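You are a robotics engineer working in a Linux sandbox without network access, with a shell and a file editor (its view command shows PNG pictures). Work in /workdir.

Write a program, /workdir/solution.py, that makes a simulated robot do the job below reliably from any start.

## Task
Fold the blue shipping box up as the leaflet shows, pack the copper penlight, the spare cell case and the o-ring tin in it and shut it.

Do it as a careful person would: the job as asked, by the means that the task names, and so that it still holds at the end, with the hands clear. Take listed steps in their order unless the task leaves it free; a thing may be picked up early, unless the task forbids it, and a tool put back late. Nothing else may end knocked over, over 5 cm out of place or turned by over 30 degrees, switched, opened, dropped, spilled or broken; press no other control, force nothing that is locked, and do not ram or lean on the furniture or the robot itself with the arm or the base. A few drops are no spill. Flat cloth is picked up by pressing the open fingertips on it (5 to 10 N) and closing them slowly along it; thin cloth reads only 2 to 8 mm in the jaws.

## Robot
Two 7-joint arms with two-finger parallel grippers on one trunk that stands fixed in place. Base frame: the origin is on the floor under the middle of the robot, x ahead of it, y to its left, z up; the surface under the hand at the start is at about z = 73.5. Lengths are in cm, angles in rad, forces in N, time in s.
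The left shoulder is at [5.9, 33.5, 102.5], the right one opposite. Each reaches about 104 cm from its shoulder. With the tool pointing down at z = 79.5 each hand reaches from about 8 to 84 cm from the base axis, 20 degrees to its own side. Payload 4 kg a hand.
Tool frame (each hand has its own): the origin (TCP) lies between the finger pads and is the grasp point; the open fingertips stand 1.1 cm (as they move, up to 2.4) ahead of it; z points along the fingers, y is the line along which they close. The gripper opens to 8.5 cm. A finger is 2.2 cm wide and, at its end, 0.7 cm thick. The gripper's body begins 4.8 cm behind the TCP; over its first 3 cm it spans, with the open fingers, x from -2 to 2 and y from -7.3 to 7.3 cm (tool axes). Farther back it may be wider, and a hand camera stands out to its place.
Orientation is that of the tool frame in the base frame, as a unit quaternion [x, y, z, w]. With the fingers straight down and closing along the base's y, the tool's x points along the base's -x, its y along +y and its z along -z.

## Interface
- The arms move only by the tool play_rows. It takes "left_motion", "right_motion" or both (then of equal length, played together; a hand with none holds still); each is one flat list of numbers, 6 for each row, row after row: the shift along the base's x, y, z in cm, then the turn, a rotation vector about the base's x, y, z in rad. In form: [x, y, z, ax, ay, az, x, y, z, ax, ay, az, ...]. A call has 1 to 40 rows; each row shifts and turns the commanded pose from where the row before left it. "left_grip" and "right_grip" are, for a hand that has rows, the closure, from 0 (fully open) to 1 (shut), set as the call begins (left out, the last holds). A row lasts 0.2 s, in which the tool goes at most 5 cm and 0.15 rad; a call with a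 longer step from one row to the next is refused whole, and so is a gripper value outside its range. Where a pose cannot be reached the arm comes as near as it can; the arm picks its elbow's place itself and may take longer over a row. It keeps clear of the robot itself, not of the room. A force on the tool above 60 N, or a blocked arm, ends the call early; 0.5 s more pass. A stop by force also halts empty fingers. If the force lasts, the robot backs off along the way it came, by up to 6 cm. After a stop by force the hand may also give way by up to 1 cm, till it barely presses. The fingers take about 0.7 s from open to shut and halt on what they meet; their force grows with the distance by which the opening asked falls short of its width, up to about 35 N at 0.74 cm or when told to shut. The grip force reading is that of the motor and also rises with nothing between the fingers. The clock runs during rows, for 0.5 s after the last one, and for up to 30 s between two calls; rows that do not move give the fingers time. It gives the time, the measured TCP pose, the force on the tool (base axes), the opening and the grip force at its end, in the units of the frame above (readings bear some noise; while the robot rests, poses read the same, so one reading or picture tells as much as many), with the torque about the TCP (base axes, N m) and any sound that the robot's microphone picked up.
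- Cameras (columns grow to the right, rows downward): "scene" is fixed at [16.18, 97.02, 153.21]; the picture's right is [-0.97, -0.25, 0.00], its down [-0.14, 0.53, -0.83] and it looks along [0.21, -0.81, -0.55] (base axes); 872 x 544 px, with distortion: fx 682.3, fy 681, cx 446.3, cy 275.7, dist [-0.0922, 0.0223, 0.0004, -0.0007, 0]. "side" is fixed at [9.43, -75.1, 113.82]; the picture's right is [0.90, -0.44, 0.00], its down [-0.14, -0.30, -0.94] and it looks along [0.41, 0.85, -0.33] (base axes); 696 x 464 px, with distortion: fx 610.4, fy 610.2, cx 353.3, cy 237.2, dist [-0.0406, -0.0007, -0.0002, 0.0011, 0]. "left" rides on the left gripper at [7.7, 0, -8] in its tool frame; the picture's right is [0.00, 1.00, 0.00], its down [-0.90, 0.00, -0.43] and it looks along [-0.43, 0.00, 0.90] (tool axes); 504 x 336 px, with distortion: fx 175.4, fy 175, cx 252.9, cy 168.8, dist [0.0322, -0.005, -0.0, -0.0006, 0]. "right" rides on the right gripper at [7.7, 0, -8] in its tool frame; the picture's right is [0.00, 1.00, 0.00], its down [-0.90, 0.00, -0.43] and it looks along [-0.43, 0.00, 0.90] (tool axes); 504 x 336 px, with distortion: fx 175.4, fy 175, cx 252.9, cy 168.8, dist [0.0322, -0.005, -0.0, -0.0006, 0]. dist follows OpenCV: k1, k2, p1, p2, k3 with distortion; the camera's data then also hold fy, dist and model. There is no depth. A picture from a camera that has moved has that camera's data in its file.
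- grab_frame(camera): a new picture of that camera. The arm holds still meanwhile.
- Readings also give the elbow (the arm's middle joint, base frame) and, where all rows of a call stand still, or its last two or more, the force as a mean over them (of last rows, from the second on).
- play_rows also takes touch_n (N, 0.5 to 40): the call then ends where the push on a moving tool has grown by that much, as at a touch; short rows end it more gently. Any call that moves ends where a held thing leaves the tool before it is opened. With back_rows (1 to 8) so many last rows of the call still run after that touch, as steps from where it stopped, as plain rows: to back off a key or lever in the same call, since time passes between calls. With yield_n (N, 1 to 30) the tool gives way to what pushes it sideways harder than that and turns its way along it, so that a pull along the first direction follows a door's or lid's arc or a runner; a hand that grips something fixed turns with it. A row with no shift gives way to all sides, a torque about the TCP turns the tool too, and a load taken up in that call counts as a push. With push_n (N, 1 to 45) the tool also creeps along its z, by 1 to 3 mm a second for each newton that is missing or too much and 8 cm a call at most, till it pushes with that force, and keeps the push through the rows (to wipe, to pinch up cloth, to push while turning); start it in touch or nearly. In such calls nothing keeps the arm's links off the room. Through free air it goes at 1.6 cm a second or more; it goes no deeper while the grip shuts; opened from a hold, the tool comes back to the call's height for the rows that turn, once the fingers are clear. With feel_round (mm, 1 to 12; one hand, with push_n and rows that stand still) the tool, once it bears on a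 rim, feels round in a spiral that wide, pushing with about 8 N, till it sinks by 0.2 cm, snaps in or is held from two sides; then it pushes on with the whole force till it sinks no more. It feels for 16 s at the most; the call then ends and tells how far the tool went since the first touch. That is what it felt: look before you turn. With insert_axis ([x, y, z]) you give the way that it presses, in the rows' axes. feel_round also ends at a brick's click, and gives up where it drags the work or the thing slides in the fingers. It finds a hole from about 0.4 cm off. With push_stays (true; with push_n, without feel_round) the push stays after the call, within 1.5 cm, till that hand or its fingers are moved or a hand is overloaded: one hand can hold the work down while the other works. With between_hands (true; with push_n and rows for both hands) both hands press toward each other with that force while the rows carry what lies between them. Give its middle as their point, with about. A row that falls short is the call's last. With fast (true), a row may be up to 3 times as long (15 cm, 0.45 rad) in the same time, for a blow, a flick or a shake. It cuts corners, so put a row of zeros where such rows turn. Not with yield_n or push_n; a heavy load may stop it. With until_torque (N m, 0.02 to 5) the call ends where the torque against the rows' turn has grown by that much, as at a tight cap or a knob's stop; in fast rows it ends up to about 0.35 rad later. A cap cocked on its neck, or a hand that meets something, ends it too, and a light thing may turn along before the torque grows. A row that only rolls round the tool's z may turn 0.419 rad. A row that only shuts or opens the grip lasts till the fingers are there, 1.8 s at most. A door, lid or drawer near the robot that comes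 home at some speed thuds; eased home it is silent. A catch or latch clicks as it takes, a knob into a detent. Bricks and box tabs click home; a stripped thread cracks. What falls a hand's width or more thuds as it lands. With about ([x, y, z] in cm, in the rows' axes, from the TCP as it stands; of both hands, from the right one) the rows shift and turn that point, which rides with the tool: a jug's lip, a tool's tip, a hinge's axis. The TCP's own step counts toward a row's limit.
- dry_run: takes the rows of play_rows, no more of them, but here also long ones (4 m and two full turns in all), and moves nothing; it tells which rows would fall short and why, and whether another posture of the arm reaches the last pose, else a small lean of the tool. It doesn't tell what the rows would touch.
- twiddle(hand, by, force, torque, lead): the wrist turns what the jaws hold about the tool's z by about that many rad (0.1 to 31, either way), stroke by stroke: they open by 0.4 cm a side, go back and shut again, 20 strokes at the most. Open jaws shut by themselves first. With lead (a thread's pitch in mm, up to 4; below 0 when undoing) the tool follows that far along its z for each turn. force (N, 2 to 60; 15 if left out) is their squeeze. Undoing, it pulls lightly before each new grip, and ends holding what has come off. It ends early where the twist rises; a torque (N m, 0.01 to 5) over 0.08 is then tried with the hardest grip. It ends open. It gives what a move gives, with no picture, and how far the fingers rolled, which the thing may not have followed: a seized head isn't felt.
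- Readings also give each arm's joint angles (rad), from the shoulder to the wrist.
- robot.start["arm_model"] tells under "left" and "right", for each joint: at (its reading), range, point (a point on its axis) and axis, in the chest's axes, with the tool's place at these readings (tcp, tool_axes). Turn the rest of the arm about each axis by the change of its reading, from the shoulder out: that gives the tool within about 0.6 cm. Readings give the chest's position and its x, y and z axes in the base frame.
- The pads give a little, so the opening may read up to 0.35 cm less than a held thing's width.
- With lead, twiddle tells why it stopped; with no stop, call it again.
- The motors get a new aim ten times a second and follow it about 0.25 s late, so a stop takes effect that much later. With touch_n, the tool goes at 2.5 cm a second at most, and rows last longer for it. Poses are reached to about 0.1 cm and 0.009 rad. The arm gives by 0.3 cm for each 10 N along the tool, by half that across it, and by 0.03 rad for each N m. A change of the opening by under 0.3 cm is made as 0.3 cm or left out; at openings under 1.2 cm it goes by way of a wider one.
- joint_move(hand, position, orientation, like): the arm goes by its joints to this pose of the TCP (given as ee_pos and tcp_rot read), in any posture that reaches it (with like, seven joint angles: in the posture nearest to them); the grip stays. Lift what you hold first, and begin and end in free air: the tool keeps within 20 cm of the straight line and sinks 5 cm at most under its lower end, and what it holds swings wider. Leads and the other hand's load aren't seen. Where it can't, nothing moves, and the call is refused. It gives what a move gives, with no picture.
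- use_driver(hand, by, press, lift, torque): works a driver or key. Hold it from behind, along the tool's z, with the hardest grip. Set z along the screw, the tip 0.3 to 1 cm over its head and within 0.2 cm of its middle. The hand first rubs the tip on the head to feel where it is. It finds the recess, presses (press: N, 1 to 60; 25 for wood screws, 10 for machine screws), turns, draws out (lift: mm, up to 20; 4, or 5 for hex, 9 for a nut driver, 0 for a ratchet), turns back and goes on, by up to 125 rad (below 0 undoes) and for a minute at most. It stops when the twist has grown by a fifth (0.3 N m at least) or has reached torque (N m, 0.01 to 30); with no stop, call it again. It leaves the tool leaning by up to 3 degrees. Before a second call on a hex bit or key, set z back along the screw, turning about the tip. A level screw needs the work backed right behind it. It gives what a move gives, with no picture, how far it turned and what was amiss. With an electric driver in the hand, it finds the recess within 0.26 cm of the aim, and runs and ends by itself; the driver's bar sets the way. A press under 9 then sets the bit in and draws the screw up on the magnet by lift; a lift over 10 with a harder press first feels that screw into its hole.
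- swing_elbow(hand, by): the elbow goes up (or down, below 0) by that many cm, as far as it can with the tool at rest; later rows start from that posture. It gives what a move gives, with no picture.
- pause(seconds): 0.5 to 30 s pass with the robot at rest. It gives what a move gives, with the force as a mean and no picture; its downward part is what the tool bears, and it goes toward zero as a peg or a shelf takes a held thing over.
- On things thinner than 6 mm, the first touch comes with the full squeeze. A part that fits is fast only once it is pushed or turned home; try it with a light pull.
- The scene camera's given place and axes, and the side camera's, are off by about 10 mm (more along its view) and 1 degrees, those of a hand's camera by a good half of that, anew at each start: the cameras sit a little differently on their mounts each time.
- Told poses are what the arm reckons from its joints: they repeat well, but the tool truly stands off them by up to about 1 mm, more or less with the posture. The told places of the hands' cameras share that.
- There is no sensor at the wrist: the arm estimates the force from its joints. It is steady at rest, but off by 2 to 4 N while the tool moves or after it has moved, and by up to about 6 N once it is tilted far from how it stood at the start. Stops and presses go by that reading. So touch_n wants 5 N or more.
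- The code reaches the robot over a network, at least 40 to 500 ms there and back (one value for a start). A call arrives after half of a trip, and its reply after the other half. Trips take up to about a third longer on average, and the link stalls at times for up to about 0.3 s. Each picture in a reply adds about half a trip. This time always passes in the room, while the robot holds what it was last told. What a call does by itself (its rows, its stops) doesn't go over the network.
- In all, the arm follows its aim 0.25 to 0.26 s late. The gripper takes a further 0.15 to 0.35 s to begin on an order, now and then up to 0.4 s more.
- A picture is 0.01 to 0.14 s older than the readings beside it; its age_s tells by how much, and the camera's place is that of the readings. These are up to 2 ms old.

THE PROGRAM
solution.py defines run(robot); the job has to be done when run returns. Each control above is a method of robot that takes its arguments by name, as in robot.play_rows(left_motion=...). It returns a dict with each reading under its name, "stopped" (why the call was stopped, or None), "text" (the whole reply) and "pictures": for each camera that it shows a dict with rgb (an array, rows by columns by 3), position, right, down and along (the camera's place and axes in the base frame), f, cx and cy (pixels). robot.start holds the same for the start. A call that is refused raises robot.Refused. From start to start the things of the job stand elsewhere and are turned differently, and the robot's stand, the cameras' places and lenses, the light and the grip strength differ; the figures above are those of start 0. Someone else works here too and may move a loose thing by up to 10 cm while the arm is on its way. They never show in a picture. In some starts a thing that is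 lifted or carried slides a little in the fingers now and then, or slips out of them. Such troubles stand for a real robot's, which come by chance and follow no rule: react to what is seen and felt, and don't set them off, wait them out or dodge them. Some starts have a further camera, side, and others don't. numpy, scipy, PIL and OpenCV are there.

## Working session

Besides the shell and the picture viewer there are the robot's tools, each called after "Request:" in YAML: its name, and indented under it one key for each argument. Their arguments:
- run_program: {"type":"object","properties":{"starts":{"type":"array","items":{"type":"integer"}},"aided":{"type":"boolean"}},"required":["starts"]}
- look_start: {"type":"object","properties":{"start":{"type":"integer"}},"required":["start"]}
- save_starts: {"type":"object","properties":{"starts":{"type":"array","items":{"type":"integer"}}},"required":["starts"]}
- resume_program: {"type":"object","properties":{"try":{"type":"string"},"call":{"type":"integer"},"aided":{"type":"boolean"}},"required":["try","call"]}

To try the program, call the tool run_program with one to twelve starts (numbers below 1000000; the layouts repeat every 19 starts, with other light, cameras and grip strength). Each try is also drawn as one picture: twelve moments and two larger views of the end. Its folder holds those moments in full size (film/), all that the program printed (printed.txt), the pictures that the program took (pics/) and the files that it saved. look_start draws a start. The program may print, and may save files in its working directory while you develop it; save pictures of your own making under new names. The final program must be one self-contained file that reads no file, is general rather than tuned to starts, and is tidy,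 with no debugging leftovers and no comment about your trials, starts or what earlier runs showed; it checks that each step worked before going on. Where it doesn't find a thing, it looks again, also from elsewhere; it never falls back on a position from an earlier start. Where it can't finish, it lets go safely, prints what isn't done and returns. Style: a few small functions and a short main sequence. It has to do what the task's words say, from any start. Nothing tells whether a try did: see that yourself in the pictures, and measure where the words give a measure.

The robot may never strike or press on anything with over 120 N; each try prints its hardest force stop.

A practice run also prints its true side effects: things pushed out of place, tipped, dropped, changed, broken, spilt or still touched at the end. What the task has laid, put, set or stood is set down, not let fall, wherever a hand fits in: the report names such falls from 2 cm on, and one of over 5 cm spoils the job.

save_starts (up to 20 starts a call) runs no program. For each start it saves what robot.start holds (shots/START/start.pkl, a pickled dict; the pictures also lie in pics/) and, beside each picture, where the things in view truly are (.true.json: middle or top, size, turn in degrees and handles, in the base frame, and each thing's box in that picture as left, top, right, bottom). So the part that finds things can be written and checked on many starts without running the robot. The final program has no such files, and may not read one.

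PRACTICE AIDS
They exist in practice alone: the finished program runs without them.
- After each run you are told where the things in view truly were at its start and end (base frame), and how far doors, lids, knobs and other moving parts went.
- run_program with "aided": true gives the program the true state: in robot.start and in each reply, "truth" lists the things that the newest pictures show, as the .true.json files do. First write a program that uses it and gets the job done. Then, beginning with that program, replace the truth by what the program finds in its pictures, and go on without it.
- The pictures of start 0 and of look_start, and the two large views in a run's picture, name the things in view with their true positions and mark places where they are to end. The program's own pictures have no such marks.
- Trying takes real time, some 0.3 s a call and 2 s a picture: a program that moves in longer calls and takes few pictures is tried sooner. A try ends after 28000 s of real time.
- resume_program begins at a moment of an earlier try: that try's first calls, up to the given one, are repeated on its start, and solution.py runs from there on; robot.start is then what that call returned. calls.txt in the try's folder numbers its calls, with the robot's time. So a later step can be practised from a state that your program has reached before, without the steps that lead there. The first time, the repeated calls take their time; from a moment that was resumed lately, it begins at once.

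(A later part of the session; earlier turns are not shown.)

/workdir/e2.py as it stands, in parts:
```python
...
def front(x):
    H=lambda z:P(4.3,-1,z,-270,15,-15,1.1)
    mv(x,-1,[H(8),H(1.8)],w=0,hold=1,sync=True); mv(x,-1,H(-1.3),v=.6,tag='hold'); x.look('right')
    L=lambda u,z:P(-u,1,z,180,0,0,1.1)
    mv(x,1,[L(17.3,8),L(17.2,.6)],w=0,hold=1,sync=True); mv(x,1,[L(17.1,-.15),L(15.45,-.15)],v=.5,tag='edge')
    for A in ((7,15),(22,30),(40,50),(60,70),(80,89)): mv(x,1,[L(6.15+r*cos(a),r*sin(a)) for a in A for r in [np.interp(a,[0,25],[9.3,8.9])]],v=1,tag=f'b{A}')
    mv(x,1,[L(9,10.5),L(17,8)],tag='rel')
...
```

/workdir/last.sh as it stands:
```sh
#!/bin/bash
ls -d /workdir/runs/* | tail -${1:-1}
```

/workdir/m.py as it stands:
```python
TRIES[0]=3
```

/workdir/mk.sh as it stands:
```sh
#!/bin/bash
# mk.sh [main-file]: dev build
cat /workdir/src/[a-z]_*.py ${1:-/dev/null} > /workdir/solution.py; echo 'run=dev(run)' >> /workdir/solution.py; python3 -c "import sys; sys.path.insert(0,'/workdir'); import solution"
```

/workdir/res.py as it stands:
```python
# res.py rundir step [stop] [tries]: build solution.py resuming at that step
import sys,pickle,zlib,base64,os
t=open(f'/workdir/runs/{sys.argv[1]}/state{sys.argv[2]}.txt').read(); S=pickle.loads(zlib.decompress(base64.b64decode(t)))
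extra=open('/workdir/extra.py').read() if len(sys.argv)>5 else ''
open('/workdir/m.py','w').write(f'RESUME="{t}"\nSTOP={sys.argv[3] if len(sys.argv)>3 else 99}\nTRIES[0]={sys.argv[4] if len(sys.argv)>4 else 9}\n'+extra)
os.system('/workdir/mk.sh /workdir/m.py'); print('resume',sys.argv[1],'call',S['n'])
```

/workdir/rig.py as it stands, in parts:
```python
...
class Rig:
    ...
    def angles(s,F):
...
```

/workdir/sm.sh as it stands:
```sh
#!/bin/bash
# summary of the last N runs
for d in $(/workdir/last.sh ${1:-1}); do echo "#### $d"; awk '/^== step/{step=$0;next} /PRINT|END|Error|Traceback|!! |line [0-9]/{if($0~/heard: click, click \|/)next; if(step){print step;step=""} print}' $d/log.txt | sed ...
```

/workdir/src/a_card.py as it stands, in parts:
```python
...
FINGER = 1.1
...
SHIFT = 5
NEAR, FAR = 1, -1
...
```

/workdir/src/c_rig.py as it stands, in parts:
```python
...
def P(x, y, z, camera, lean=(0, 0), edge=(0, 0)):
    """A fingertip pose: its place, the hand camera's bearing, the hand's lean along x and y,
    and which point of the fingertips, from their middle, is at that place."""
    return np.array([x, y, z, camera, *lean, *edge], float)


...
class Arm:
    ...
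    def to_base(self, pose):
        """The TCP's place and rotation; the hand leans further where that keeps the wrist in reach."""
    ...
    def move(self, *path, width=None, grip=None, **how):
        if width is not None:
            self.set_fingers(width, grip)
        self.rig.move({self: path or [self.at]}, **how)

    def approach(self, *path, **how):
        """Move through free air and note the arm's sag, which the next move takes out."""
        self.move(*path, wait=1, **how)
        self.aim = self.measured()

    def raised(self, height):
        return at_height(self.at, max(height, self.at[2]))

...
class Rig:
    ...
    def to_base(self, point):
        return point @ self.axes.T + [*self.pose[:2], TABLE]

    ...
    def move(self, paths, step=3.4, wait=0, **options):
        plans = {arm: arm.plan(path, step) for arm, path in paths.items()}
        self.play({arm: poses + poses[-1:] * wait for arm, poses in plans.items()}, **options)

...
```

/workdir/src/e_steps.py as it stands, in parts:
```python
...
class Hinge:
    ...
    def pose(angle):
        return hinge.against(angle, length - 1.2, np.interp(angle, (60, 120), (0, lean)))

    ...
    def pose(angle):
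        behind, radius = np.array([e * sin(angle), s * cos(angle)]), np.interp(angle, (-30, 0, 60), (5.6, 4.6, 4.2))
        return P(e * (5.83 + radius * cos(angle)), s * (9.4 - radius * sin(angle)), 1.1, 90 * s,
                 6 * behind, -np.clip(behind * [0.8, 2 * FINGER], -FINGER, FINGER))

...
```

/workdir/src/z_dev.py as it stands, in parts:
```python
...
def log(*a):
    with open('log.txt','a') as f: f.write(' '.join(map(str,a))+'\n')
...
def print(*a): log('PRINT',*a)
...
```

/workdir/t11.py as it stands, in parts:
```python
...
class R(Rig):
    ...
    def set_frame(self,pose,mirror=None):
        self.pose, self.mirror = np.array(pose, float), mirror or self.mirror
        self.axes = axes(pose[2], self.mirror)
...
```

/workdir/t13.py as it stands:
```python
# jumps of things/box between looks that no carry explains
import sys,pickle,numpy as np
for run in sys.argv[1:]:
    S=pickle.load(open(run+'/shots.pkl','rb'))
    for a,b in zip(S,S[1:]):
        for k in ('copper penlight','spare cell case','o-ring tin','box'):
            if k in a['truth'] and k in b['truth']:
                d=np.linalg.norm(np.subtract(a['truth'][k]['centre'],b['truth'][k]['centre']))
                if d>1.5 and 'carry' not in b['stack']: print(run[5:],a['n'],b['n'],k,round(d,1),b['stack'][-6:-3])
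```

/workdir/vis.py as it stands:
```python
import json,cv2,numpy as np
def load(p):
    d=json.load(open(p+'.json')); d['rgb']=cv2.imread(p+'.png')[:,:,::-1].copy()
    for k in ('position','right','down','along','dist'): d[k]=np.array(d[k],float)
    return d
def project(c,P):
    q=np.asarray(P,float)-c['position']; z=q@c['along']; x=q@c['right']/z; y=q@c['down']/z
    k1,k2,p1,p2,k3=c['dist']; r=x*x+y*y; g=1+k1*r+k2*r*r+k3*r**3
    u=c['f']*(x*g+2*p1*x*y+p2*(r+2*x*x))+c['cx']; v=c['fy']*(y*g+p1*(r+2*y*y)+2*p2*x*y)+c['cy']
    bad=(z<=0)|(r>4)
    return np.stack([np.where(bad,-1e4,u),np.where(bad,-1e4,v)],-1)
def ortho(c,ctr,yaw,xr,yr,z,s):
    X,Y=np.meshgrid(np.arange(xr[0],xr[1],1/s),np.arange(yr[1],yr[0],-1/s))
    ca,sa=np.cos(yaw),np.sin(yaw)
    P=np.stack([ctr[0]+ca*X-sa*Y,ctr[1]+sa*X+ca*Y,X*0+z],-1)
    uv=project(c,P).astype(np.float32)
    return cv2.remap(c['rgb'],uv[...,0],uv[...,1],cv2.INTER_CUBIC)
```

Request:
run_program:
  starts: [47,48,50,51,52,53]
  aided: true

```text
start 47: the program ran to its end; ended at 772 s after 337 calls; force stops 0; side effects: none; picture: runs/061_start47/film.png
truly, at the start (base frame, cm): blue shipping box middle [48.8, 2.3, 73.6], turned -72.0 degrees; copper penlight middle [53.4, 26.4, 74.5], turned -86.0 degrees; blue shipping box inside top [49.0, 2.3, 73.8], turned -72.0 degrees; spare cell case middle [64.1, -13.1, 74.4], turned 112.0 degrees; o-ring tin middle [50.8, -17.8, 74.4], turned 174.0 degrees; blue shipping box left back ear middle [53.4, 15.8, 73.6], turned to 0.0 degrees (shut 90.0, open 0.0); blue shipping box left side middle [45.3, 13.3, 73.6], turned to 0.0 degrees (shut 90.0, open 0.0); blue shipping box right side middle [52.3, -8.8, 73.6], turned to 0.0 degrees (shut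 90.0, open 0.0); blue shipping box right front ear middle [44.0, -11.4, 73.6], turned to -0.0 degrees (shut 90.0, open 0.0); blue shipping box left lid wing middle [61.7, 17.4, 73.6], turned to 0.0 degrees (shut 90.0, open 0.0); pack cell middle [47.6, 40.8, 77.1], turned -90.0 degrees; pack cell middle [43.4, 40.8, 77.1], turned -90.0 degrees; blue shipping box right back ear middle [60.4, -6.1, 73.6], turned to 0.0 degrees (shut 90.0, open 0.0); ribbed parts rest middle [55.0, -31.5, 74.1], turned -90.0 degrees; blue shipping box left front ear middle [36.9, 10.6, 73.6], turned to -0.0 degrees (shut 90.0, open 0.0); yellow fuse middle [60.5, 39.5, 75.6], turned -90.0 degrees
truly, at the end (base frame, cm): blue shipping box middle [47.6, -6.6, 73.6], turned -1.0 degrees; copper penlight middle [46.1, -2.8, 74.8], turned -98.0 degrees; blue shipping box inside top [47.6, -6.5, 73.8], turned -1.0 degrees; spare cell case middle [44.1, -7.7, 74.7], turned 89.0 degrees; o-ring tin middle [52.6, -6.9, 74.7], turned 129.0 degrees; blue shipping box wall top middle [47.5, -12.5, 78.5], turned to 79.0 degrees (shut 90.0, open 0.0); blue shipping box lid middle [47.6, -5.9, 78.3], turned to 93.6 degrees (shut 90.0, open 0.0); blue shipping box lid flap middle [47.5, -11.6, 76.3], turned to 86.1 degrees (shut 90.0, open 0.0); blue shipping box inner wall middle [47.5, -12.1, 76.2], turned to 100.0 degrees (shut 90.0, open 0.0); blue shipping box front wall middle [47.5, -12.8, 76.1], turned to 89.5 degrees (shut 90.0, open 0.0); blue shipping box right front ear middle [53.7, -12.6, 76.1], turned to 89.6 degrees (shut 90.0, open 0.0); blue shipping box left front ear middle [41.2, -12.4, 76.1], turned to 89.6 degrees (shut 90.0, open 0.0); blue shipping box right lid wing middle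 [56.3, -6.3, 76.6], turned to 90.2 degrees (shut 90.0, open 0.0); blue shipping box left lid wing middle [38.9, -6.0, 76.6], turned to 89.2 degrees (shut 90.0, open 0.0); blue shipping box right side middle [56.7, -6.8, 76.1], turned to 89.6 degrees (shut 90.0, open 0.0); blue shipping box left side middle [38.4, -6.5, 76.1], turned to 89.6 degrees (shut 90.0, open 0.0)
truly, parts that move: blue shipping box left back ear turns from 90 (shut) to 0 (open) degrees: 0 at the start, -9.2 to 157.6 on the way, 85.8 at the end; blue shipping box left side turns from 90 (shut) to 0 (open) degrees: 0 at the start, 0 to 138.9 on the way, 89.6 at the end; blue shipping box right side turns from 90 (shut) to 0 (open) degrees: 0 at the start, 0 to 142.5 on the way, 89.6 at the end; blue shipping box right front ear turns from 90 (shut) to 0 (open) degrees: -0 at the start, -17.9 to 159 on the way, 89.6 at the end; blue shipping box left lid wing turns from 90 (shut) to 0 (open) degrees: 0 at the start, 0 to 158.4 on the way, 89.2 at the end; blue shipping box right back ear turns from 90 (shut) to 0 (open) degrees: 0 at the start, -17.9 to 157.6 on the way, 90 at the end; blue shipping box left front ear turns from 90 (shut) to 0 (open) degrees: -0 at the start, -9.2 to 158.4 on the way, 89.6 at the end; blue shipping box front wall turns from 90 (shut) to 0 (open) degrees: -0 at the start, -0.1 to 92.4 on the way, 89.5 at the end

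start 48: the program ran to its end; ended at 777 s after 316 calls; force stops 0; side effects: none; picture: runs/061_start48/film.png
truly, at the start (base frame, cm): blue shipping box middle [54.1, -3.6, 73.6], turned -117.0 degrees; copper penlight middle [71.9, 15.4, 74.5], turned 86.0 degrees; blue shipping box inside top [54.3, -3.6, 73.8], turned -117.0 degrees; spare cell case middle [59.8, -27.7, 74.4], turned 5.0 degrees; o-ring tin middle [44.6, -29.4, 74.4], turned 175.0 degrees; blue shipping box right back ear middle [56.4, -17.7, 73.6], turned to 0.0 degrees (shut 90.0, open 0.0); blue shipping box right side middle [48.8, -13.8, 73.6], turned to 0.0 degrees (shut 90.0, open 0.0); ribbed parts rest middle [55.0, -41.5, 74.1], turned -90.0 degrees; blue shipping box right lid wing middle [64.3, -20.6, 73.6], turned to 0.0 degrees (shut 90.0, open 0.0); blue shipping box right front ear middle [41.0, -9.8, 73.6], turned to -0.0 degrees (shut 90.0, open 0.0); blue shipping box inner wall middle [41.7, 2.9, 73.6], turned to -0.0 degrees (shut 90.0, open 0.0); blue shipping box wall top middle [44.1, 1.6, 73.6], turned to -0.0 degrees (shut 90.0, open 0.0); blue shipping box front wall middle [46.5, 0.4, 73.6], turned to -0.0 degrees (shut 90.0, open 0.0); blue shipping box left front ear middle [51.7, 10.7, 73.6], turned to -0.0 degrees (shut 90.0, open 0.0); burnt board middle [65.5, -41.5, 74.9], turned -90.0 degrees; blue shipping box back wall middle [61.7, -7.5, 73.6], turned to -0.0 degrees (shut 90.0, open 0.0)
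truly, at the end (base frame, cm): blue shipping box middle [50.1, 4.5, 73.6], turned 179.0 degrees; copper penlight middle [48.5, 0.7, 74.8], turned -86.0 degrees; blue shipping box inside top [50.1, 4.3, 73.8], turned 179.0 degrees; spare cell case middle [46.8, 5.6, 74.7], turned -90.0 degrees; o-ring tin middle [55.1, 4.8, 74.7], turned 129.0 degrees; blue shipping box wall top middle [50.2, 10.3, 78.5], turned to 78.6 degrees (shut 90.0, open 0.0); blue shipping box lid middle [50.1, 3.8, 78.3], turned to 94.0 degrees (shut 90.0, open 0.0); blue shipping box inner wall middle [50.2, 10.0, 76.2], turned to 100.4 degrees (shut 90.0, open 0.0); blue shipping box lid flap middle [50.2, 9.5, 76.2], turned to 85.7 degrees (shut 90.0, open 0.0); blue shipping box front wall middle [50.2, 10.7, 76.1], turned to 89.5 degrees (shut 90.0, open 0.0); blue shipping box right front ear middle [44.0, 10.4, 76.0], turned to 89.6 degrees (shut 90.0, open 0.0); blue shipping box left front ear middle [56.4, 10.2, 76.0], turned to 89.6 degrees (shut 90.0, open 0.0); blue shipping box right lid wing middle [41.4, 4.2, 76.5], turned to 89.8 degrees (shut 90.0, open 0.0); blue shipping box left lid wing middle [58.8, 3.9, 76.5], turned to 89.7 degrees (shut 90.0, open 0.0); blue shipping box right side middle [40.9, 4.7, 76.1], turned to 90.2 degrees (shut 90.0, open 0.0); blue shipping box left side middle [59.2, 4.3, 76.1], turned to 90.2 degrees (shut 90.0, open 0.0)
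truly, parts that move: blue shipping box right back ear turns from 90 (shut) to 0 (open) degrees: 0 at the start, -18.9 to 159.1 on the way, 87 at the end; blue shipping box right side turns from 90 (shut) to 0 (open) degrees: 0 at the start, 0 to 142.9 on the way, 90.2 at the end; blue shipping box right lid wing turns from 90 (shut) to 0 (open) degrees: 0 at the start, 0 to 159.2 on the way, 89.8 at the end; blue shipping box right front ear turns from 90 (shut) to 0 (open) degrees: -0 at the start, -19 to 159.1 on the way, 89.6 at the end; blue shipping box inner wall turns from 90 (shut) to 0 (open) degrees: -0 at the start, -0.1 to 136.5 on the way, 100.4 at the end; blue shipping box wall top turns from 90 (shut) to 0 (open) degrees: -0 at the start, -0 to 81 on the way, 78.6 at the end; blue shipping box front wall turns from 90 (shut) to 0 (open) degrees: -0 at the start, -0 to 92.2 on the way, 89.5 at the end; blue shipping box left front ear turns from 90 (shut) to 0 (open) degrees: -0 at the start, -19.6 to 156.7 on the way, 89.6 at the end

start 50: the program ran to its end; ended at 780 s after 328 calls; force stops 0; side effects: none; picture: runs/061_start50/film.png
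truly, at the start (base frame, cm): blue shipping box middle [39.1, -7.1, 73.6], turned -76.0 degrees; copper penlight middle [54.5, 17.1, 74.5], turned 33.0 degrees; blue shipping box inside top [39.2, -7.0, 73.8], turned -76.0 degrees; spare cell case middle [48.7, -28.2, 74.4], turned 86.0 degrees; o-ring tin middle [36.9, -32.1, 74.4], turned 95.0 degrees; ribbed parts rest middle [45.0, -41.5, 74.1], turned -90.0 degrees; blue shipping box right side middle [41.8, -18.3, 73.6], turned to 0.0 degrees (shut 90.0, open 0.0); burnt board middle [55.5, -41.5, 74.9], turned -90.0 degrees; blue shipping box right back ear middle [50.1, -16.3, 73.6], turned to 0.0 degrees (shut 90.0, open 0.0); lamp thumb nut middle [46.5, -55.0, 82.3], turned -90.0 degrees; blue shipping box left back ear middle [44.6, 6.2, 73.6], turned to 0.0 degrees (shut 90.0, open 0.0); blue shipping box right front ear middle [33.3, -20.4, 73.6], turned to -0.0 degrees (shut 90.0, open 0.0); blue shipping box left lid wing middle [53.0, 7.1, 73.6], turned to 0.0 degrees (shut 90.0, open 0.0); blue shipping box left side middle [36.3, 4.2, 73.6], turned to 0.0 degrees (shut 90.0, open 0.0); blue shipping box back wall middle [47.4, -5.1, 73.6], turned to -0.0 degrees (shut 90.0, open 0.0); blue shipping box lid middle [55.2, -3.1, 73.6], turned to -0.0 degrees (shut 90.0, open 0.0)
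truly, at the end (base frame, cm): blue shipping box middle [43.2, -16.5, 73.6], turned 1.0 degrees; copper penlight middle [41.6, -12.6, 74.8], turned 86.0 degrees; blue shipping box inside top [43.2, -16.4, 73.8], turned 1.0 degrees; spare cell case middle [39.7, -17.7, 74.7], turned 91.0 degrees; o-ring tin middle [47.8, -16.8, 74.7], turned -10.0 degrees; blue shipping box wall top middle [43.2, -22.4, 78.5], turned to 78.6 degrees (shut 90.0, open 0.0); blue shipping box lid middle [43.1, -15.8, 78.2], turned to 94.6 degrees (shut 90.0, open 0.0); blue shipping box inner wall middle [43.2, -22.0, 76.2], turned to 100.4 degrees (shut 90.0, open 0.0); blue shipping box lid flap middle [43.2, -21.6, 76.1], turned to 85.2 degrees (shut 90.0, open 0.0); blue shipping box front wall middle [43.2, -22.7, 76.1], turned to 89.5 degrees (shut 90.0, open 0.0); blue shipping box left front ear middle [37.0, -22.5, 76.0], turned to 89.6 degrees (shut 90.0, open 0.0); blue shipping box right front ear middle [49.5, -22.3, 76.0], turned to 89.6 degrees (shut 90.0, open 0.0); blue shipping box left lid wing middle [34.5, -16.2, 76.5], turned to 90.5 degrees (shut 90.0, open 0.0); blue shipping box right lid wing middle [51.8, -15.9, 76.5], turned to 90.4 degrees (shut 90.0, open 0.0); blue shipping box left side middle [34.0, -16.7, 76.1], turned to 90.2 degrees (shut 90.0, open 0.0); blue shipping box right side middle [52.3, -16.4, 76.1], turned to 90.2 degrees (shut 90.0, open 0.0)
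truly, parts that move: blue shipping box right side turns from 90 (shut) to 0 (open) degrees: 0 at the start, 0 to 143.2 on the way, 90.2 at the end; blue shipping box right back ear turns from 90 (shut) to 0 (open) degrees: 0 at the start, -20 to 158.1 on the way, 86.7 at the end; blue shipping box left back ear turns from 90 (shut) to 0 (open) degrees: 0 at the start, -18 to 158.5 on the way, 90 at the end; blue shipping box right front ear turns from 90 (shut) to 0 (open) degrees: -0 at the start, -20 to 158.3 on the way, 89.6 at the end; blue shipping box left lid wing turns from 90 (shut) to 0 (open) degrees: 0 at the start, 0 to 160.2 on the way, 90.5 at the end; blue shipping box left side turns from 90 (shut) to 0 (open) degrees: 0 at the start, 0 to 142.5 on the way, 90.2 at the end; blue shipping box back wall turns from 90 (shut) to 0 (open) degrees: -0 at the start, -1.1 to 90.6 on the way, 87.5 at the end; blue shipping box lid turns from 90 (shut) to 0 (open) degrees: -0 at the start, -0.2 to 94.6 on the way, 94.6 at the end

start 51: the program ran to its end; ended at 704 s after 295 calls; force stops 0; side effects: none; picture: runs/061_start51/film.png
truly, at the start (base frame, cm): blue shipping box middle [45.5, -3.1, 73.6], turned -75.0 degrees; copper penlight middle [55.4, 25.0, 74.5], turned -53.0 degrees; blue shipping box inside top [45.7, -3.0, 73.8], turned -75.0 degrees; spare cell case middle [65.4, -18.7, 74.4], turned 68.0 degrees; o-ring tin middle [55.7, -20.3, 74.4], turned 172.0 degrees; blue shipping box left back ear middle [50.8, 10.3, 73.6], turned to 0.0 degrees (shut 90.0, open 0.0); blue shipping box left lid wing middle [59.2, 11.4, 73.6], turned to 0.0 degrees (shut 90.0, open 0.0); blue shipping box left side middle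 [42.6, 8.1, 73.6], turned to 0.0 degrees (shut 90.0, open 0.0); yellow fuse middle [55.5, 39.5, 75.6], turned -90.0 degrees; pack cell middle [42.6, 40.8, 77.1], turned -90.0 degrees; lamp thumb nut middle [51.5, -45.0, 82.3], turned -90.0 degrees; fuse stand middle [55.5, 39.5, 74.2], turned -90.0 degrees; pack cell middle [38.4, 40.8, 77.1], turned -90.0 degrees; ribbed parts rest middle [50.0, -31.5, 74.1], turned -90.0 degrees; blue shipping box back wall middle [53.8, -0.9, 73.6], turned to -0.0 degrees (shut 90.0, open 0.0); blue shipping box left front ear middle [34.1, 5.9, 73.6], turned to -0.0 degrees (shut 90.0, open 0.0)
truly, at the end (base frame, cm): blue shipping box middle [45.0, -6.4, 73.6], turned -1.0 degrees; copper penlight middle [43.3, -2.5, 74.8], turned -101.0 degrees; blue shipping box inside top [45.0, -6.3, 73.8], turned -1.0 degrees; spare cell case middle [41.4, -7.6, 74.7], turned 89.0 degrees; o-ring tin middle [49.8, -6.9, 74.7], turned 81.0 degrees; blue shipping box wall top middle [44.9, -12.3, 78.5], turned to 79.2 degrees (shut 90.0, open 0.0); blue shipping box lid middle [45.0, -5.7, 78.4], turned to 93.4 degrees (shut 90.0, open 0.0); blue shipping box lid flap middle [44.9, -11.5, 76.3], turned to 86.2 degrees (shut 90.0, open 0.0); blue shipping box inner wall middle [44.9, -11.9, 76.2], turned to 99.8 degrees (shut 90.0, open 0.0); blue shipping box front wall middle [44.9, -12.6, 76.1], turned to 89.5 degrees (shut 90.0, open 0.0); blue shipping box right front ear middle [51.1, -12.4, 76.0], turned to 89.6 degrees (shut 90.0, open 0.0); blue shipping box left front ear middle [38.7, -12.1, 76.0], turned to 89.6 degrees (shut 90.0, open 0.0); blue shipping box right lid wing middle [53.7, -6.2, 76.6], turned to 90.6 degrees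 (shut 90.0, open 0.0); blue shipping box left lid wing middle [36.3, -5.8, 76.6], turned to 88.8 degrees (shut 90.0, open 0.0); blue shipping box right side middle [54.1, -6.7, 76.1], turned to 90.2 degrees (shut 90.0, open 0.0); blue shipping box left side middle [35.9, -6.2, 76.1], turned to 90.2 degrees (shut 90.0, open 0.0)
truly, parts that move: blue shipping box left back ear turns from 90 (shut) to 0 (open) degrees: 0 at the start, -14.2 to 159.1 on the way, 90 at the end; blue shipping box left lid wing turns from 90 (shut) to 0 (open) degrees: 0 at the start, 0 to 157.5 on the way, 88.8 at the end; blue shipping box left side turns from 90 (shut) to 0 (open) degrees: 0 at the start, 0 to 141.4 on the way, 90.2 at the end; blue shipping box back wall turns from 90 (shut) to 0 (open) degrees: -0 at the start, -1 to 90.6 on the way, 87.4 at the end; blue shipping box left front ear turns from 90 (shut) to 0 (open) degrees: -0 at the start, -14.3 to 159 on the way, 89.6 at the end; blue shipping box right side turns from 90 (shut) to 0 (open) degrees: 0 at the start, 0 to 143.1 on the way, 90.2 at the end; blue shipping box right front ear turns from 90 (shut) to 0 (open) degrees: -0 at the start, -19.5 to 157 on the way, 89.6 at the end; blue shipping box right back ear turns from 90 (shut) to 0 (open) degrees: 0 at the start, -19.5 to 157.5 on the way, 86.5 at the end

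start 52: the program ran to its end; ended at 779 s after 343 calls; force stops 0; side effects: none; picture: runs/061_start52/film.png
truly, at the start (base frame, cm): blue shipping box middle [39.2, -6.4, 73.6], turned -98.0 degrees; copper penlight middle [50.5, 16.9, 74.5], turned -148.0 degrees; blue shipping box inside top [39.4, -6.4, 73.8], turned -98.0 degrees; spare cell case middle [54.3, -27.3, 74.4], turned 165.0 degrees; o-ring tin middle [44.1, -28.3, 74.4], turned -64.0 degrees; lamp thumb nut middle [46.5, -55.0, 82.3], turned -90.0 degrees; ribbed parts rest middle [45.0, -41.5, 74.1], turned -90.0 degrees; burnt board middle [55.5, -41.5, 74.9], turned -90.0 degrees; blue shipping box right back ear middle [46.0, -19.0, 73.6], turned to 0.0 degrees (shut 90.0, open 0.0); front frame middle [46.5, -60.0, 81.1], turned -90.0 degrees; blue shipping box right lid wing middle [54.4, -19.2, 73.6], turned to 0.0 degrees (shut 90.0, open 0.0); cover pane middle [46.5, -60.0, 80.4], turned -90.0 degrees; blue shipping box left side middle [40.9, 5.1, 73.6], turned to 0.0 degrees (shut 90.0, open 0.0); blue shipping box left back ear middle [49.3, 3.8, 73.6], turned to 0.0 degrees (shut 90.0, open 0.0); reflector block middle [46.5, -60.0, 79.2], turned -90.0 degrees; blue shipping box right side middle [37.5, -17.8, 73.6], turned to 0.0 degrees (shut 90.0, open 0.0)
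truly, at the end (base frame, cm): blue shipping box middle [43.5, 4.7, 73.6], turned -179.0 degrees; copper penlight middle [41.9, 0.8, 74.8], turned -84.0 degrees; blue shipping box inside top [43.5, 4.5, 73.8], turned -179.0 degrees; spare cell case middle [40.1, 5.6, 74.7], turned 90.0 degrees; o-ring tin middle [48.4, 4.9, 74.7], turned -94.0 degrees; blue shipping box wall top middle [43.5, 10.5, 78.5], turned to 79.2 degrees (shut 90.0, open 0.0); blue shipping box lid middle [43.5, 3.9, 78.4], turned to 93.4 degrees (shut 90.0, open 0.0); blue shipping box lid flap middle [43.5, 9.7, 76.3], turned to 86.3 degrees (shut 90.0, open 0.0); blue shipping box inner wall middle [43.5, 10.1, 76.2], turned to 99.8 degrees (shut 90.0, open 0.0); blue shipping box front wall middle [43.5, 10.8, 76.1], turned to 89.5 degrees (shut 90.0, open 0.0); blue shipping box right front ear middle [37.2, 10.4, 76.1], turned to 89.6 degrees (shut 90.0, open 0.0); blue shipping box left front ear middle [49.7, 10.6, 76.0], turned to 89.6 degrees (shut 90.0, open 0.0); blue shipping box right lid wing middle [34.8, 4.1, 76.6], turned to 89.0 degrees (shut 90.0, open 0.0); blue shipping box left lid wing middle [52.2, 4.3, 76.6], turned to 90.8 degrees (shut 90.0, open 0.0); blue shipping box right side middle [34.4, 4.6, 76.1], turned to 90.0 degrees (shut 90.0, open 0.0); blue shipping box left side middle [52.7, 4.7, 76.1], turned to 90.1 degrees (shut 90.0, open 0.0)
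truly, parts that move: blue shipping box right back ear turns from 90 (shut) to 0 (open) degrees: 0 at the start, -14.4 to 158.9 on the way, 90 at the end; blue shipping box right lid wing turns from 90 (shut) to 0 (open) degrees: 0 at the start, 0 to 157.9 on the way, 89 at the end; blue shipping box left side turns from 90 (shut) to 0 (open) degrees: 0 at the start, 0 to 143.5 on the way, 90.1 at the end; blue shipping box left back ear turns from 90 (shut) to 0 (open) degrees: 0 at the start, -20.7 to 158.5 on the way, 86.5 at the end; blue shipping box right side turns from 90 (shut) to 0 (open) degrees: 0 at the start, 0 to 141.5 on the way, 90 at the end; blue shipping box left front ear turns from 90 (shut) to 0 (open) degrees: -0 at the start, -20.8 to 155.9 on the way, 89.6 at the end; blue shipping box right front ear turns from 90 (shut) to 0 (open) degrees: -0 at the start, -14.4 to 159.4 on the way, 89.6 at the end; blue shipping box back wall turns from 90 (shut) to 0 (open) degrees: -0 at the start, -1 to 90.5 on the way, 87.4 at the end

start 53: the program ran to its end; ended at 838 s after 329 calls; force stops 0; side effects: none; picture: runs/061_start53/film.png
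truly, at the start (base frame, cm): blue shipping box middle [48.5, 2.0, 73.6], turned 18.0 degrees; copper penlight middle [65.0, 16.0, 74.5], turned -124.0 degrees; blue shipping box inside top [48.5, 2.2, 73.8], turned 18.0 degrees; spare cell case middle [66.4, -12.3, 74.4], turned -20.0 degrees; o-ring tin middle [67.8, 3.1, 74.4], turned 121.0 degrees; blue shipping box right lid wing middle [53.2, 21.3, 73.6], turned to 0.0 degrees (shut 90.0, open 0.0); blue shipping box inner wall middle [52.9, -11.3, 73.6], turned to -0.0 degrees (shut 90.0, open 0.0); blue shipping box lid middle [43.3, 17.8, 73.6], turned to -0.0 degrees (shut 90.0, open 0.0); blue shipping box wall top middle [52.1, -8.7, 73.6], turned to -0.0 degrees (shut 90.0, open 0.0); blue shipping box right back ear middle [56.8, 13.7, 73.6], turned to 0.0 degrees (shut 90.0, open 0.0); blue shipping box lid flap middle [41.0, 25.0, 73.6], turned to 0.0 degrees (shut 90.0, open 0.0); yellow fuse middle [55.5, 34.5, 75.6], turned -90.0 degrees; blue shipping box back wall middle [45.9, 10.2, 73.6], turned to -0.0 degrees (shut 90.0, open 0.0); blue shipping box front wall middle [51.2, -6.1, 73.6], turned to -0.0 degrees (shut 90.0, open 0.0); pack cell middle [42.6, 35.8, 77.1], turned -90.0 degrees; blue shipping box left front ear middle [40.3, -9.9, 73.6], turned to -0.0 degrees (shut 90.0, open 0.0)
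truly, at the end (base frame, cm): blue shipping box middle [45.2, -10.8, 73.6], turned -2.0 degrees; copper penlight middle [43.8, -6.9, 74.8], turned -96.0 degrees; blue shipping box inside top [45.2, -10.6, 73.8], turned -2.0 degrees; spare cell case middle [41.7, -11.7, 74.7], turned 87.0 degrees; o-ring tin middle [50.0, -11.3, 74.7], turned -32.0 degrees; blue shipping box wall top middle [45.0, -16.7, 78.5], turned to 78.9 degrees (shut 90.0, open 0.0); blue shipping box lid middle [45.3, -10.1, 78.3], turned to 93.9 degrees (shut 90.0, open 0.0); blue shipping box inner wall middle [45.0, -16.3, 76.2], turned to 100.1 degrees (shut 90.0, open 0.0); blue shipping box lid flap middle [45.0, -15.8, 76.2], turned to 85.8 degrees (shut 90.0, open 0.0); blue shipping box front wall middle [45.0, -17.0, 76.1], turned to 89.5 degrees (shut 90.0, open 0.0); blue shipping box right front ear middle [51.2, -16.9, 76.0], turned to 89.6 degrees (shut 90.0, open 0.0); blue shipping box left front ear middle [38.8, -16.4, 76.0], turned to 89.6 degrees (shut 90.0, open 0.0); blue shipping box right lid wing middle [53.9, -10.7, 76.5], turned to 90.6 degrees (shut 90.0, open 0.0); blue shipping box left lid wing middle [36.5, -10.0, 76.5], turned to 89.6 degrees (shut 90.0, open 0.0); blue shipping box right side middle [54.4, -11.1, 76.1], turned to 90.2 degrees (shut 90.0, open 0.0); blue shipping box left side middle [36.1, -10.5, 76.1], turned to 90.3 degrees (shut 90.0, open 0.0)
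truly, parts that move: blue shipping box right lid wing turns from 90 (shut) to 0 (open) degrees: 0 at the start, 0 to 159.9 on the way, 90.6 at the end; blue shipping box inner wall turns from 90 (shut) to 0 (open) degrees: -0 at the start, -0 to 137.4 on the way, 100.1 at the end; blue shipping box lid turns from 90 (shut) to 0 (open) degrees: -0 at the start, -0.1 to 93.9 on the way, 93.9 at the end; blue shipping box wall top turns from 90 (shut) to 0 (open) degrees: -0 at the start, -0 to 81 on the way, 78.9 at the end; blue shipping box right back ear turns from 90 (shut) to 0 (open) degrees: 0 at the start, -13 to 157.9 on the way, 87.4 at the end; blue shipping box lid flap turns from 90 (shut) to 0 (open) degrees: 0 at the start, 0 to 138.7 on the way, 85.8 at the end; blue shipping box back wall turns from 90 (shut) to 0 (open) degrees: -0 at the start, -1 to 90.6 on the way, 87.5 at the end; blue shipping box front wall turns from 90 (shut) to 0 (open) degrees: -0 at the start, -0.1 to 92.4 on the way, 89.5 at the end
```

```bash
cd /workdir && mkdir -p keep && cat src/[a-y]_*.py > keep/v061.py && ./sm.sh 6 220 | grep -v 'left the tool' | head -60; grep -H 'met 0.[0-7]' runs/061_*/log.txt | cut -c1-140;  python3 t13.py runs/061_* | grep -v "box.*inspect"; grep -h 'err.*BW.*LID' runs/06[01]*/log.txt | cut -c1-100
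```

```text
#### /workdir/runs/061_start47
== step 8 call 165 lock the front wall
[335] 772s
#### /workdir/runs/061_start48
== step 8 call 140 lock the front wall
[314] 777s
#### /workdir/runs/061_start50
== step 8 call 154 lock the front wall
[326] 779s
#### /workdir/runs/061_start51
[293] 703s
#### /workdir/runs/061_start52
== step 1 call 14 fold a side up
[35] 79s lower b:17.93,18.29,1.86 F -1,-0,1 w6.2 e11 !! stopped: stopped in row 9 (right hand): the force on the tool changed by as much as was asked; the commanded pose now lies on the row's line, as far along as the to
== step 8 call 168 lock the front wall
[341] 779s
#### /workdir/runs/061_start53
== step 8 call 141 lock the front wall
[327] 837s
061_start52 33 43 spare cell case 4.6 ['arrange', 'put_aside', 'pick_up']
061_start53 250 260 spare cell case 5.4 ['counted', 'pack', 'pick_up']
   err 0.18,-0.09 0.2 BW 44/90 LID 25/26
   err 0.25,0.04 0.3 FLAP 72/86 BW 85/88 LID 94/94
   err 0.13,-0.16 0.4 BW 44/90 LID 25/26
   err 0.21,0.10 -0.4 FLAP 72/86 BW 85/87 LID 87/94
   err 0.12,-0.03 -0.6 BW 44/89 LID 26/26
   err 0.10,0.12 -0.1 FLAP 72/86 BW 85/88 LID 93/94
   err 0.07,-0.10 -0.5 BW 46/90 LID 24/26
   err 0.16,0.03 0.2 FLAP 72/86 BW 84/88 LID 95/94
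   err 0.21,0.00 -0.6 BW 41/90 LID 28/25
   err 0.15,0.06 -0.1 FLAP 78/86 BW 86/87 LID 93/94
   err 0.16,-0.14 0.5 BW 42/90 LID 29/26
   err 0.08,0.07 0.1 FLAP 72/86 BW 86/88 LID 93/94
   err 0.06,-0.13 -0.1 BW 42/90 LID 26/24
   err 0.13,0.07 -0.0 FLAP 72/85 BW 85/88 LID 94/95
   err 0.24,-0.08 -0.6 BW 44/88 LID 25/26
   err 0.24,0.16 0.1 BW 85/87 LID 87/93
   err 0.07,-0.09 0.3 BW 45/90 LID 24/26
   err 0.05,0.04 1.1 FLAP 72/86 BW 84/87 LID 87/93
   err -0.00,0.00 -0.3 BW 43/90 LID 26/26
   err 0.07,0.02 0.1 BW 85/88 LID 87/94
```

```bash
cd /workdir && sed -n '/^\[29\]/,/^\[58\]/p' runs/061_start52/log.txt | cut -c1-190; echo; sed -n '/^\[255\]/,/^\[268\]/p' runs/061_start53/log.txt | cut -c1-170
```

```text
[29] 0s carry look l | 
   find copper penlight 67.15,16.13,105.26 true [67.4, 16.0, 74.5] -74.0 0
[30] 72s pick_up b:16.27,8.28,28.96 F -0,-0,-1 w8.5 e10 | 
[31] 74s pick_up b:17.72,18.49,20.03 F -1,-0,-0 w8.5 e10 | 
[32] 76s pick_up b:17.68,18.46,9.04 F -1,-1,1 w6.2 e11 | 
[33] 0s observe look r | 
   find spare cell case 54.17,-27.24,73.30 true [54.3, -27.3, 74.4] 255.0 0
[34] 77s pick_up b:18.01,18.43,5.52 F -2,0,0 w6.2 e11 | 
[35] 79s lower b:17.93,18.29,1.86 F -1,-0,1 w6.2 e11 !! stopped: stopped in row 9 (right hand): the force on the tool changed by as much as was asked; the commanded pose now lies on the row'
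[36] 81s pick_up b:17.98,18.34,1.84 F -2,-1,3 w0.0 e11 | 
[37] 82s pick_up b:17.95,18.37,3.17 F -2,0,-1 w0.0 e11 !! stopped: stopped in row 1 (right hand): the held thing left the tool; the commanded pose is now the measured one | 
[38] 82s pick_up f:24.28,-26.80,12.01 F 2,-1,0 w3.2 e8 b:17.95,18.35,3.15 F -2,0,-1 w0.0 e11 | 
[39] 84s let_go b:17.92,18.27,3.33 F -1,-1,0 w6.2 e11 | 
[40] 85s let_go b:17.95,18.29,12.02 F -1,-1,-0 w6.2 e11 | 
[41] 87s pick_up b:17.96,18.43,19.99 F -0,-0,-0 w6.2 e10 | 
[42] 88s pick_up b:17.90,18.40,9.02 F -0,1,1 w6.2 e11 | 
[43] 0s observe look r | 
   find spare cell case 51.43,-30.98,71.57 true [51.6, -31.0, 74.4] 251.0 0
   find spare cell case 51.43,-30.98,71.57 true [51.6, -31.0, 74.4] 251.0 0
[44] 90s pick_up b:15.79,22.53,19.96 F -1,-1,1 w6.2 e10 | 
[45] 92s pick_up b:15.82,22.53,8.96 F -2,-0,1 w6.2 e10 | 
[46] 0s observe look r | 
   find spare cell case 51.47,-31.00,69.44 true [51.6, -31.0, 74.4] 251.0 0
[47] 93s pick_up b:15.79,22.52,5.53 F 0,-1,1 w6.2 e10 | 
[48] 95s lower b:15.74,22.53,1.26 F 0,0,2 w6.2 e10 | 
[49] 96s lower b:15.80,22.51,0.63 F -3,1,2 w6.2 e10 | 
[50] 98s pick_up b:15.84,22.55,0.66 F -0,-1,2 w4.0 e10 | 
[51] 99s pick_up b:15.81,22.60,2.09 F -0,-1,-1 w4.0 e10 | 
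[52] 101s carry b:26.39,20.20,3.62 F -1,-1,-0 w4.0 e9 | 
[53] 102s lower b:26.35,20.12,1.10 F -1,0,2 w4.0 e9 | 
[54] 103s lower b:26.40,20.12,0.66 F -2,-0,5 w4.0 e9 | 
[55] 105s let_go b:26.39,20.22,0.44 F -1,-1,0 w4.9 e9 | 
[56] 106s let_go b:26.41,20.20,12.08 F -1,-1,-0 w4.9 e8 | 
[57] 0s carry look r | 
   find spare cell case 62.28,-30.05,53.13 true [62.4, -30.1, 74.4] 235.0 0
[58] 109s pick_up b:7.97,20.93,19.99 F -1,0,-0 w4.9 e5 | 

[255] 656s pick_up f:-10.32,-24.45,1.85 F -1,2,1 w0.0 e7 | 
[256] 658s let_go f:-10.33,-24.50,2.04 F -3,2,-0 w6.2 e7 | 
[257] 660s let_go f:-10.38,-24.49,11.88 F -2,3,0 w6.2 e6 | 
[258] 662s pick_up f:-10.35,-24.52,19.89 F -1,3,-0 w6.2 e5 | 
[259] 664s pick_up f:-10.31,-24.50,8.96 F -2,2,-1 w6.2 e7 | 
[260] 0s observe look r | 
   find spare cell case 71.07,-16.34,146.31 true [71.1, -16.4, 74.4] -33.0 0
   find spare cell case 71.07,-16.34,146.31 true [71.1, -16.4, 74.4] -33.0 0
[261] 666s pick_up f:-10.43,-24.50,20.00 F -2,3,-1 w6.2 e6 | 
[262] 677s pick_up f:-10.37,-24.51,20.01 F -2,2,0 w6.2 e2 | 
[263] 678s pick_up f:-5.04,-26.08,20.00 F -2,3,1 w6.2 e2 | 
[264] 680s pick_up f:-5.06,-26.09,8.95 F -2,2,-0 w6.2 e2 | 
[265] 0s observe look r | 
   find spare cell case 70.99,-16.33,146.31 true [71.1, -16.4, 74.4] -33.0 0
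[266] 682s pick_up f:-5.05,-25.95,5.55 F -2,1,2 w6.2 e2 | 
[267] 684s lower f:-5.11,-25.95,1.28 F -1,2,-1 w6.2 e2 | 
[268] 686s lower f:-5.11,-25.96,0.55 F -1,2,1 w6.2 e2 | 
```

```bash
cd /workdir && for r in 061_start47 061_start50 061_start53; do grep 'lock_tabs' runs/$r/log.txt | cut -c1-170; echo; done; python3 - <<'E'
from dev import *
L=pickle.load(open('runs/061_start47/shots.pkl','rb'))
for k in ('inner wall','wall top','front wall','box','left front ear','left side'):
    print(L[0]['truth'].get(k)); print(L[-1]['truth'].get(k))
E
```

```text
[185] 452s lock_tabs f:-5.65,-2.48,1.91 F -2,-0,2 w1.7 e21 !! stopped: stopped in row 2 (right hand): the held thing left the tool; the commanded pose is now the measured
[186] 454s lock_tabs b:4.47,0.89,0.20 F 11,5,34 w0.0 e4 f:-5.88,-2.54,1.83 F -5,-0,7 w1.2 e19 | TOP=49 IW=125 nS=89 fS=89
[187] 457s lock_tabs b:-5.55,3.96,6.38 F 1,0,-0 w0.0 e8 (oth -1,-1,7) | box 0.1,-0.2 -0 TOP=55 IW=122
[188] 460s lock_tabs b:-5.70,3.95,5.27 F 4,5,21 w0.0 e8 | box 0.1,-0.2 -0 tilt2 TOP=60 IW=120
[189] 461s lock_tabs b:-5.66,3.89,5.09 F 7,8,32 w0.0 e8 | box 0.1,-0.2 1 tilt2 TOP=77 IW=104
[190] 463s lock_tabs b:-5.71,3.91,5.04 F 9,8,41 w0.0 e8 !! heard: click, click | box 0.1,-0.2 1 tilt3 TOP=81 IW=99
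[191] 464s lock_tabs b:-1.47,6.98,10.03 F 0,1,0 w0.0 e8 | box 0.2,-0.1 1
[192] 466s lock_tabs f:-10.64,-2.57,1.62 F 2,-1,3 w1.0 e20 | box -4.8,-0.1 -0

[175] 443s lock_tabs (oth 8,1,30) f:-5.81,-2.62,1.99 F -1,-0,11 w1.3 e16 | TOP=43 IW=127
[176] 445s lock_tabs b:-5.54,3.98,6.38 F -0,-2,3 w0.0 e6 (oth -2,0,8) | TOP=51 IW=124
[177] 448s lock_tabs b:-5.63,3.96,5.30 F 4,3,22 w0.0 e6 (oth -3,-0,7) | box -0.2,-0.1 -1 tilt1 TOP=58 IW=121
[178] 450s lock_tabs b:-5.63,3.88,5.02 F 8,5,30 w0.0 e6 | box -0.2,-0.1 -0 tilt2 TOP=75 IW=106
[179] 452s lock_tabs b:-5.63,3.86,4.91 F 9,5,36 w0.0 e6 !! heard: click, click | TOP=81 IW=100
[180] 454s lock_tabs b:-1.64,7.01,9.98 F 2,1,0 w0.0 e7 | box -0.1,0.0 -0
[181] 456s lock_tabs f:-10.82,-2.50,1.60 F 2,0,3 w1.0 e16 | box -5.0,0.1 -0

[161] 439s lock_tabs (oth 5,4,32) f:-5.82,-2.66,2.12 F -1,2,14 w1.3 e20 | TOP=44 IW=127
[162] 442s lock_tabs b:-5.57,3.95,6.41 F -1,0,2 w0.0 e6 (oth -2,1,12) | TOP=53 IW=123
[163] 445s lock_tabs b:-5.61,3.94,5.19 F 5,4,23 w0.0 e6 (oth -3,1,9) | box -0.1,-0.2 -0 tilt1 TOP=61 IW=119 nS=90 fS=90
[164] 447s lock_tabs b:-5.64,3.96,5.00 F 9,6,33 w0.0 e6 | box -0.1,-0.2 1 tilt2 TOP=78 IW=102
[165] 449s lock_tabs b:-5.63,3.91,4.94 F 10,7,39 w0.0 e6 !! heard: click, click | TOP=81 IW=100
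[166] 451s lock_tabs b:-1.63,7.00,9.98 F -0,1,2 w0.0 e7 | box -0.0,-0.1 1
[167] 453s lock_tabs f:-10.76,-2.57,1.65 F -1,2,6 w1.0 e20 | box -4.9,-0.0 -0

{'name': 'blue shipping box inner wall', 'centre': [35.5, -2.0, 73.6], 'handles': [[34.0, -2.5, 73.6]], 'moves': 'turns', 'axis': [-0.31, 0.95, 0.0], 'pivot': [37.7, -1.3, 73.6], 'now': -0.0, 'shut_open': [90.0, 0.0]}
{'name': 'blue shipping box inner wall', 'centre': [47.5, -12.1, 76.2], 'handles': [[47.5, -12.1, 74.7]], 'moves': 'turns', 'axis': [-1.0, 0.02, 0.0], 'pivot': [47.5, -12.2, 78.6], 'now': 100.0, 'shut_open': [90.0, 0.0]}
{'name': 'blue shipping box wall top', 'centre': [38.0, -1.2, 73.6], 'moves': 'turns', 'axis': [-0.31, 0.95, 0.0], 'pivot': [38.4, -1.1, 73.6], 'now': -0.0, 'shut_open': [90.0, 0.0]}
{'name': 'blue shipping box wall top', 'centre': [47.5, -12.5, 78.5], 'moves': 'turns', 'axis': [-1.0, 0.02, 0.0], 'pivot': [47.5, -12.8, 78.4], 'now': 79.0, 'shut_open': [90.0, 0.0]}
{'name': 'blue shipping box front wall', 'centre': [40.6, -0.4, 73.6], 'moves': 'turns', 'axis': [-0.31, 0.95, 0.0], 'pivot': [42.9, 0.4, 73.6], 'now': -0.0, 'shut_open': [90.0, 0.0]}
{'name': 'blue shipping box front wall', 'centre': [47.5, -12.8, 76.1], 'moves': 'turns', 'axis': [-1.0, 0.02, 0.0], 'pivot': [47.5, -12.8, 73.6], 'now': 89.5, 'shut_open': [90.0, 0.0]}
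{'name': 'blue shipping box', 'centre': [48.8, 2.3, 73.6], 'size': [18.3, 12.3, 0.3], 'yaw': -72.0, 'tilt': 0, 'foot_top_z': [73.5, 73.8]}
{'name': 'blue shipping box', 'centre': [47.6, -6.6, 73.6], 'size': [18.3, 12.3, 0.3], 'yaw': -1.0, 'tilt': 0, 'foot_top_z': [73.5, 73.8]}
{'name': 'blue shipping box left front ear', 'centre': [36.9, 10.6, 73.6], 'handles': [[35.1, 9.0, 73.6]], 'moves': 'turns', 'axis': [-0.31, 0.95, 0.0], 'pivot': [39.7, 11.5, 73.6], 'now': -0.0, 'shut_open': [90.0, 0.0]}
{'name': 'blue shipping box left front ear', 'centre': [41.2, -12.4, 76.1], 'handles': [[43.5, -12.4, 75.1]], 'moves': 'turns', 'axis': [-0.01, 0.0, 1.0], 'pivot': [38.3, -12.3, 76.1], 'now': 89.6, 'shut_open': [90.0, 0.0]}
{'name': 'blue shipping box left side', 'centre': [45.3, 13.3, 73.6], 'moves': 'turns', 'axis': [0.95, 0.31, 0.0], 'pivot': [46.0, 11.0, 73.6], 'now': 0.0, 'shut_open': [90.0, 0.0]}
{'name': 'blue shipping box left side', 'centre': [38.4, -6.5, 76.1], 'moves': 'turns', 'axis': [0.02, 1.0, 0.0], 'pivot': [38.4, -6.5, 73.6], 'now': 89.6, 'shut_open': [90.0, 0.0]}
```

```bash
cd /workdir && cat > extra.py <<'E'
def lock_tabs(rig):
    def pinch(x):
        return P(x, -2.5, 1.5, -90, (0, -10))
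    def press(z):
        return P(-5.5, 4, z, 90, (0, 12), (0, FINGER))
    rig.front.move(pinch(-5.8), width=0.8, step=0.5, wait=4)
    rig.back.approach(rig.back.raised(9), press(9), press(6.5))
    def tell(): log('T',[rig.robot.T[k]['now'] for k in ('front wall','wall top','inner wall')])
    for z in (4.0, 3.2, 2.7, 2.3, 1.9):
        rig.back.move(press(z), step=0.3, wait=3); tell()
    for _ in range(3):
        rig.back.move(wait=20); tell()
    rig.back.move(press(7), press(10) + P(4, 3, 0, 0)); tell()
    rig.angles.update({('side', NEAR): 91, ('side', FAR): 91})
    rig.front.move(pinch(-5.8 - SHIFT), step=1.2); tell()
    rig.set_frame([*rig.to_base(np.array([-SHIFT, 0, 0]))[:2], rig.pose[2]])
E
python3 res.py 061_start47 8 9 1 x
```

```text
resume 061_start47 call 165
```

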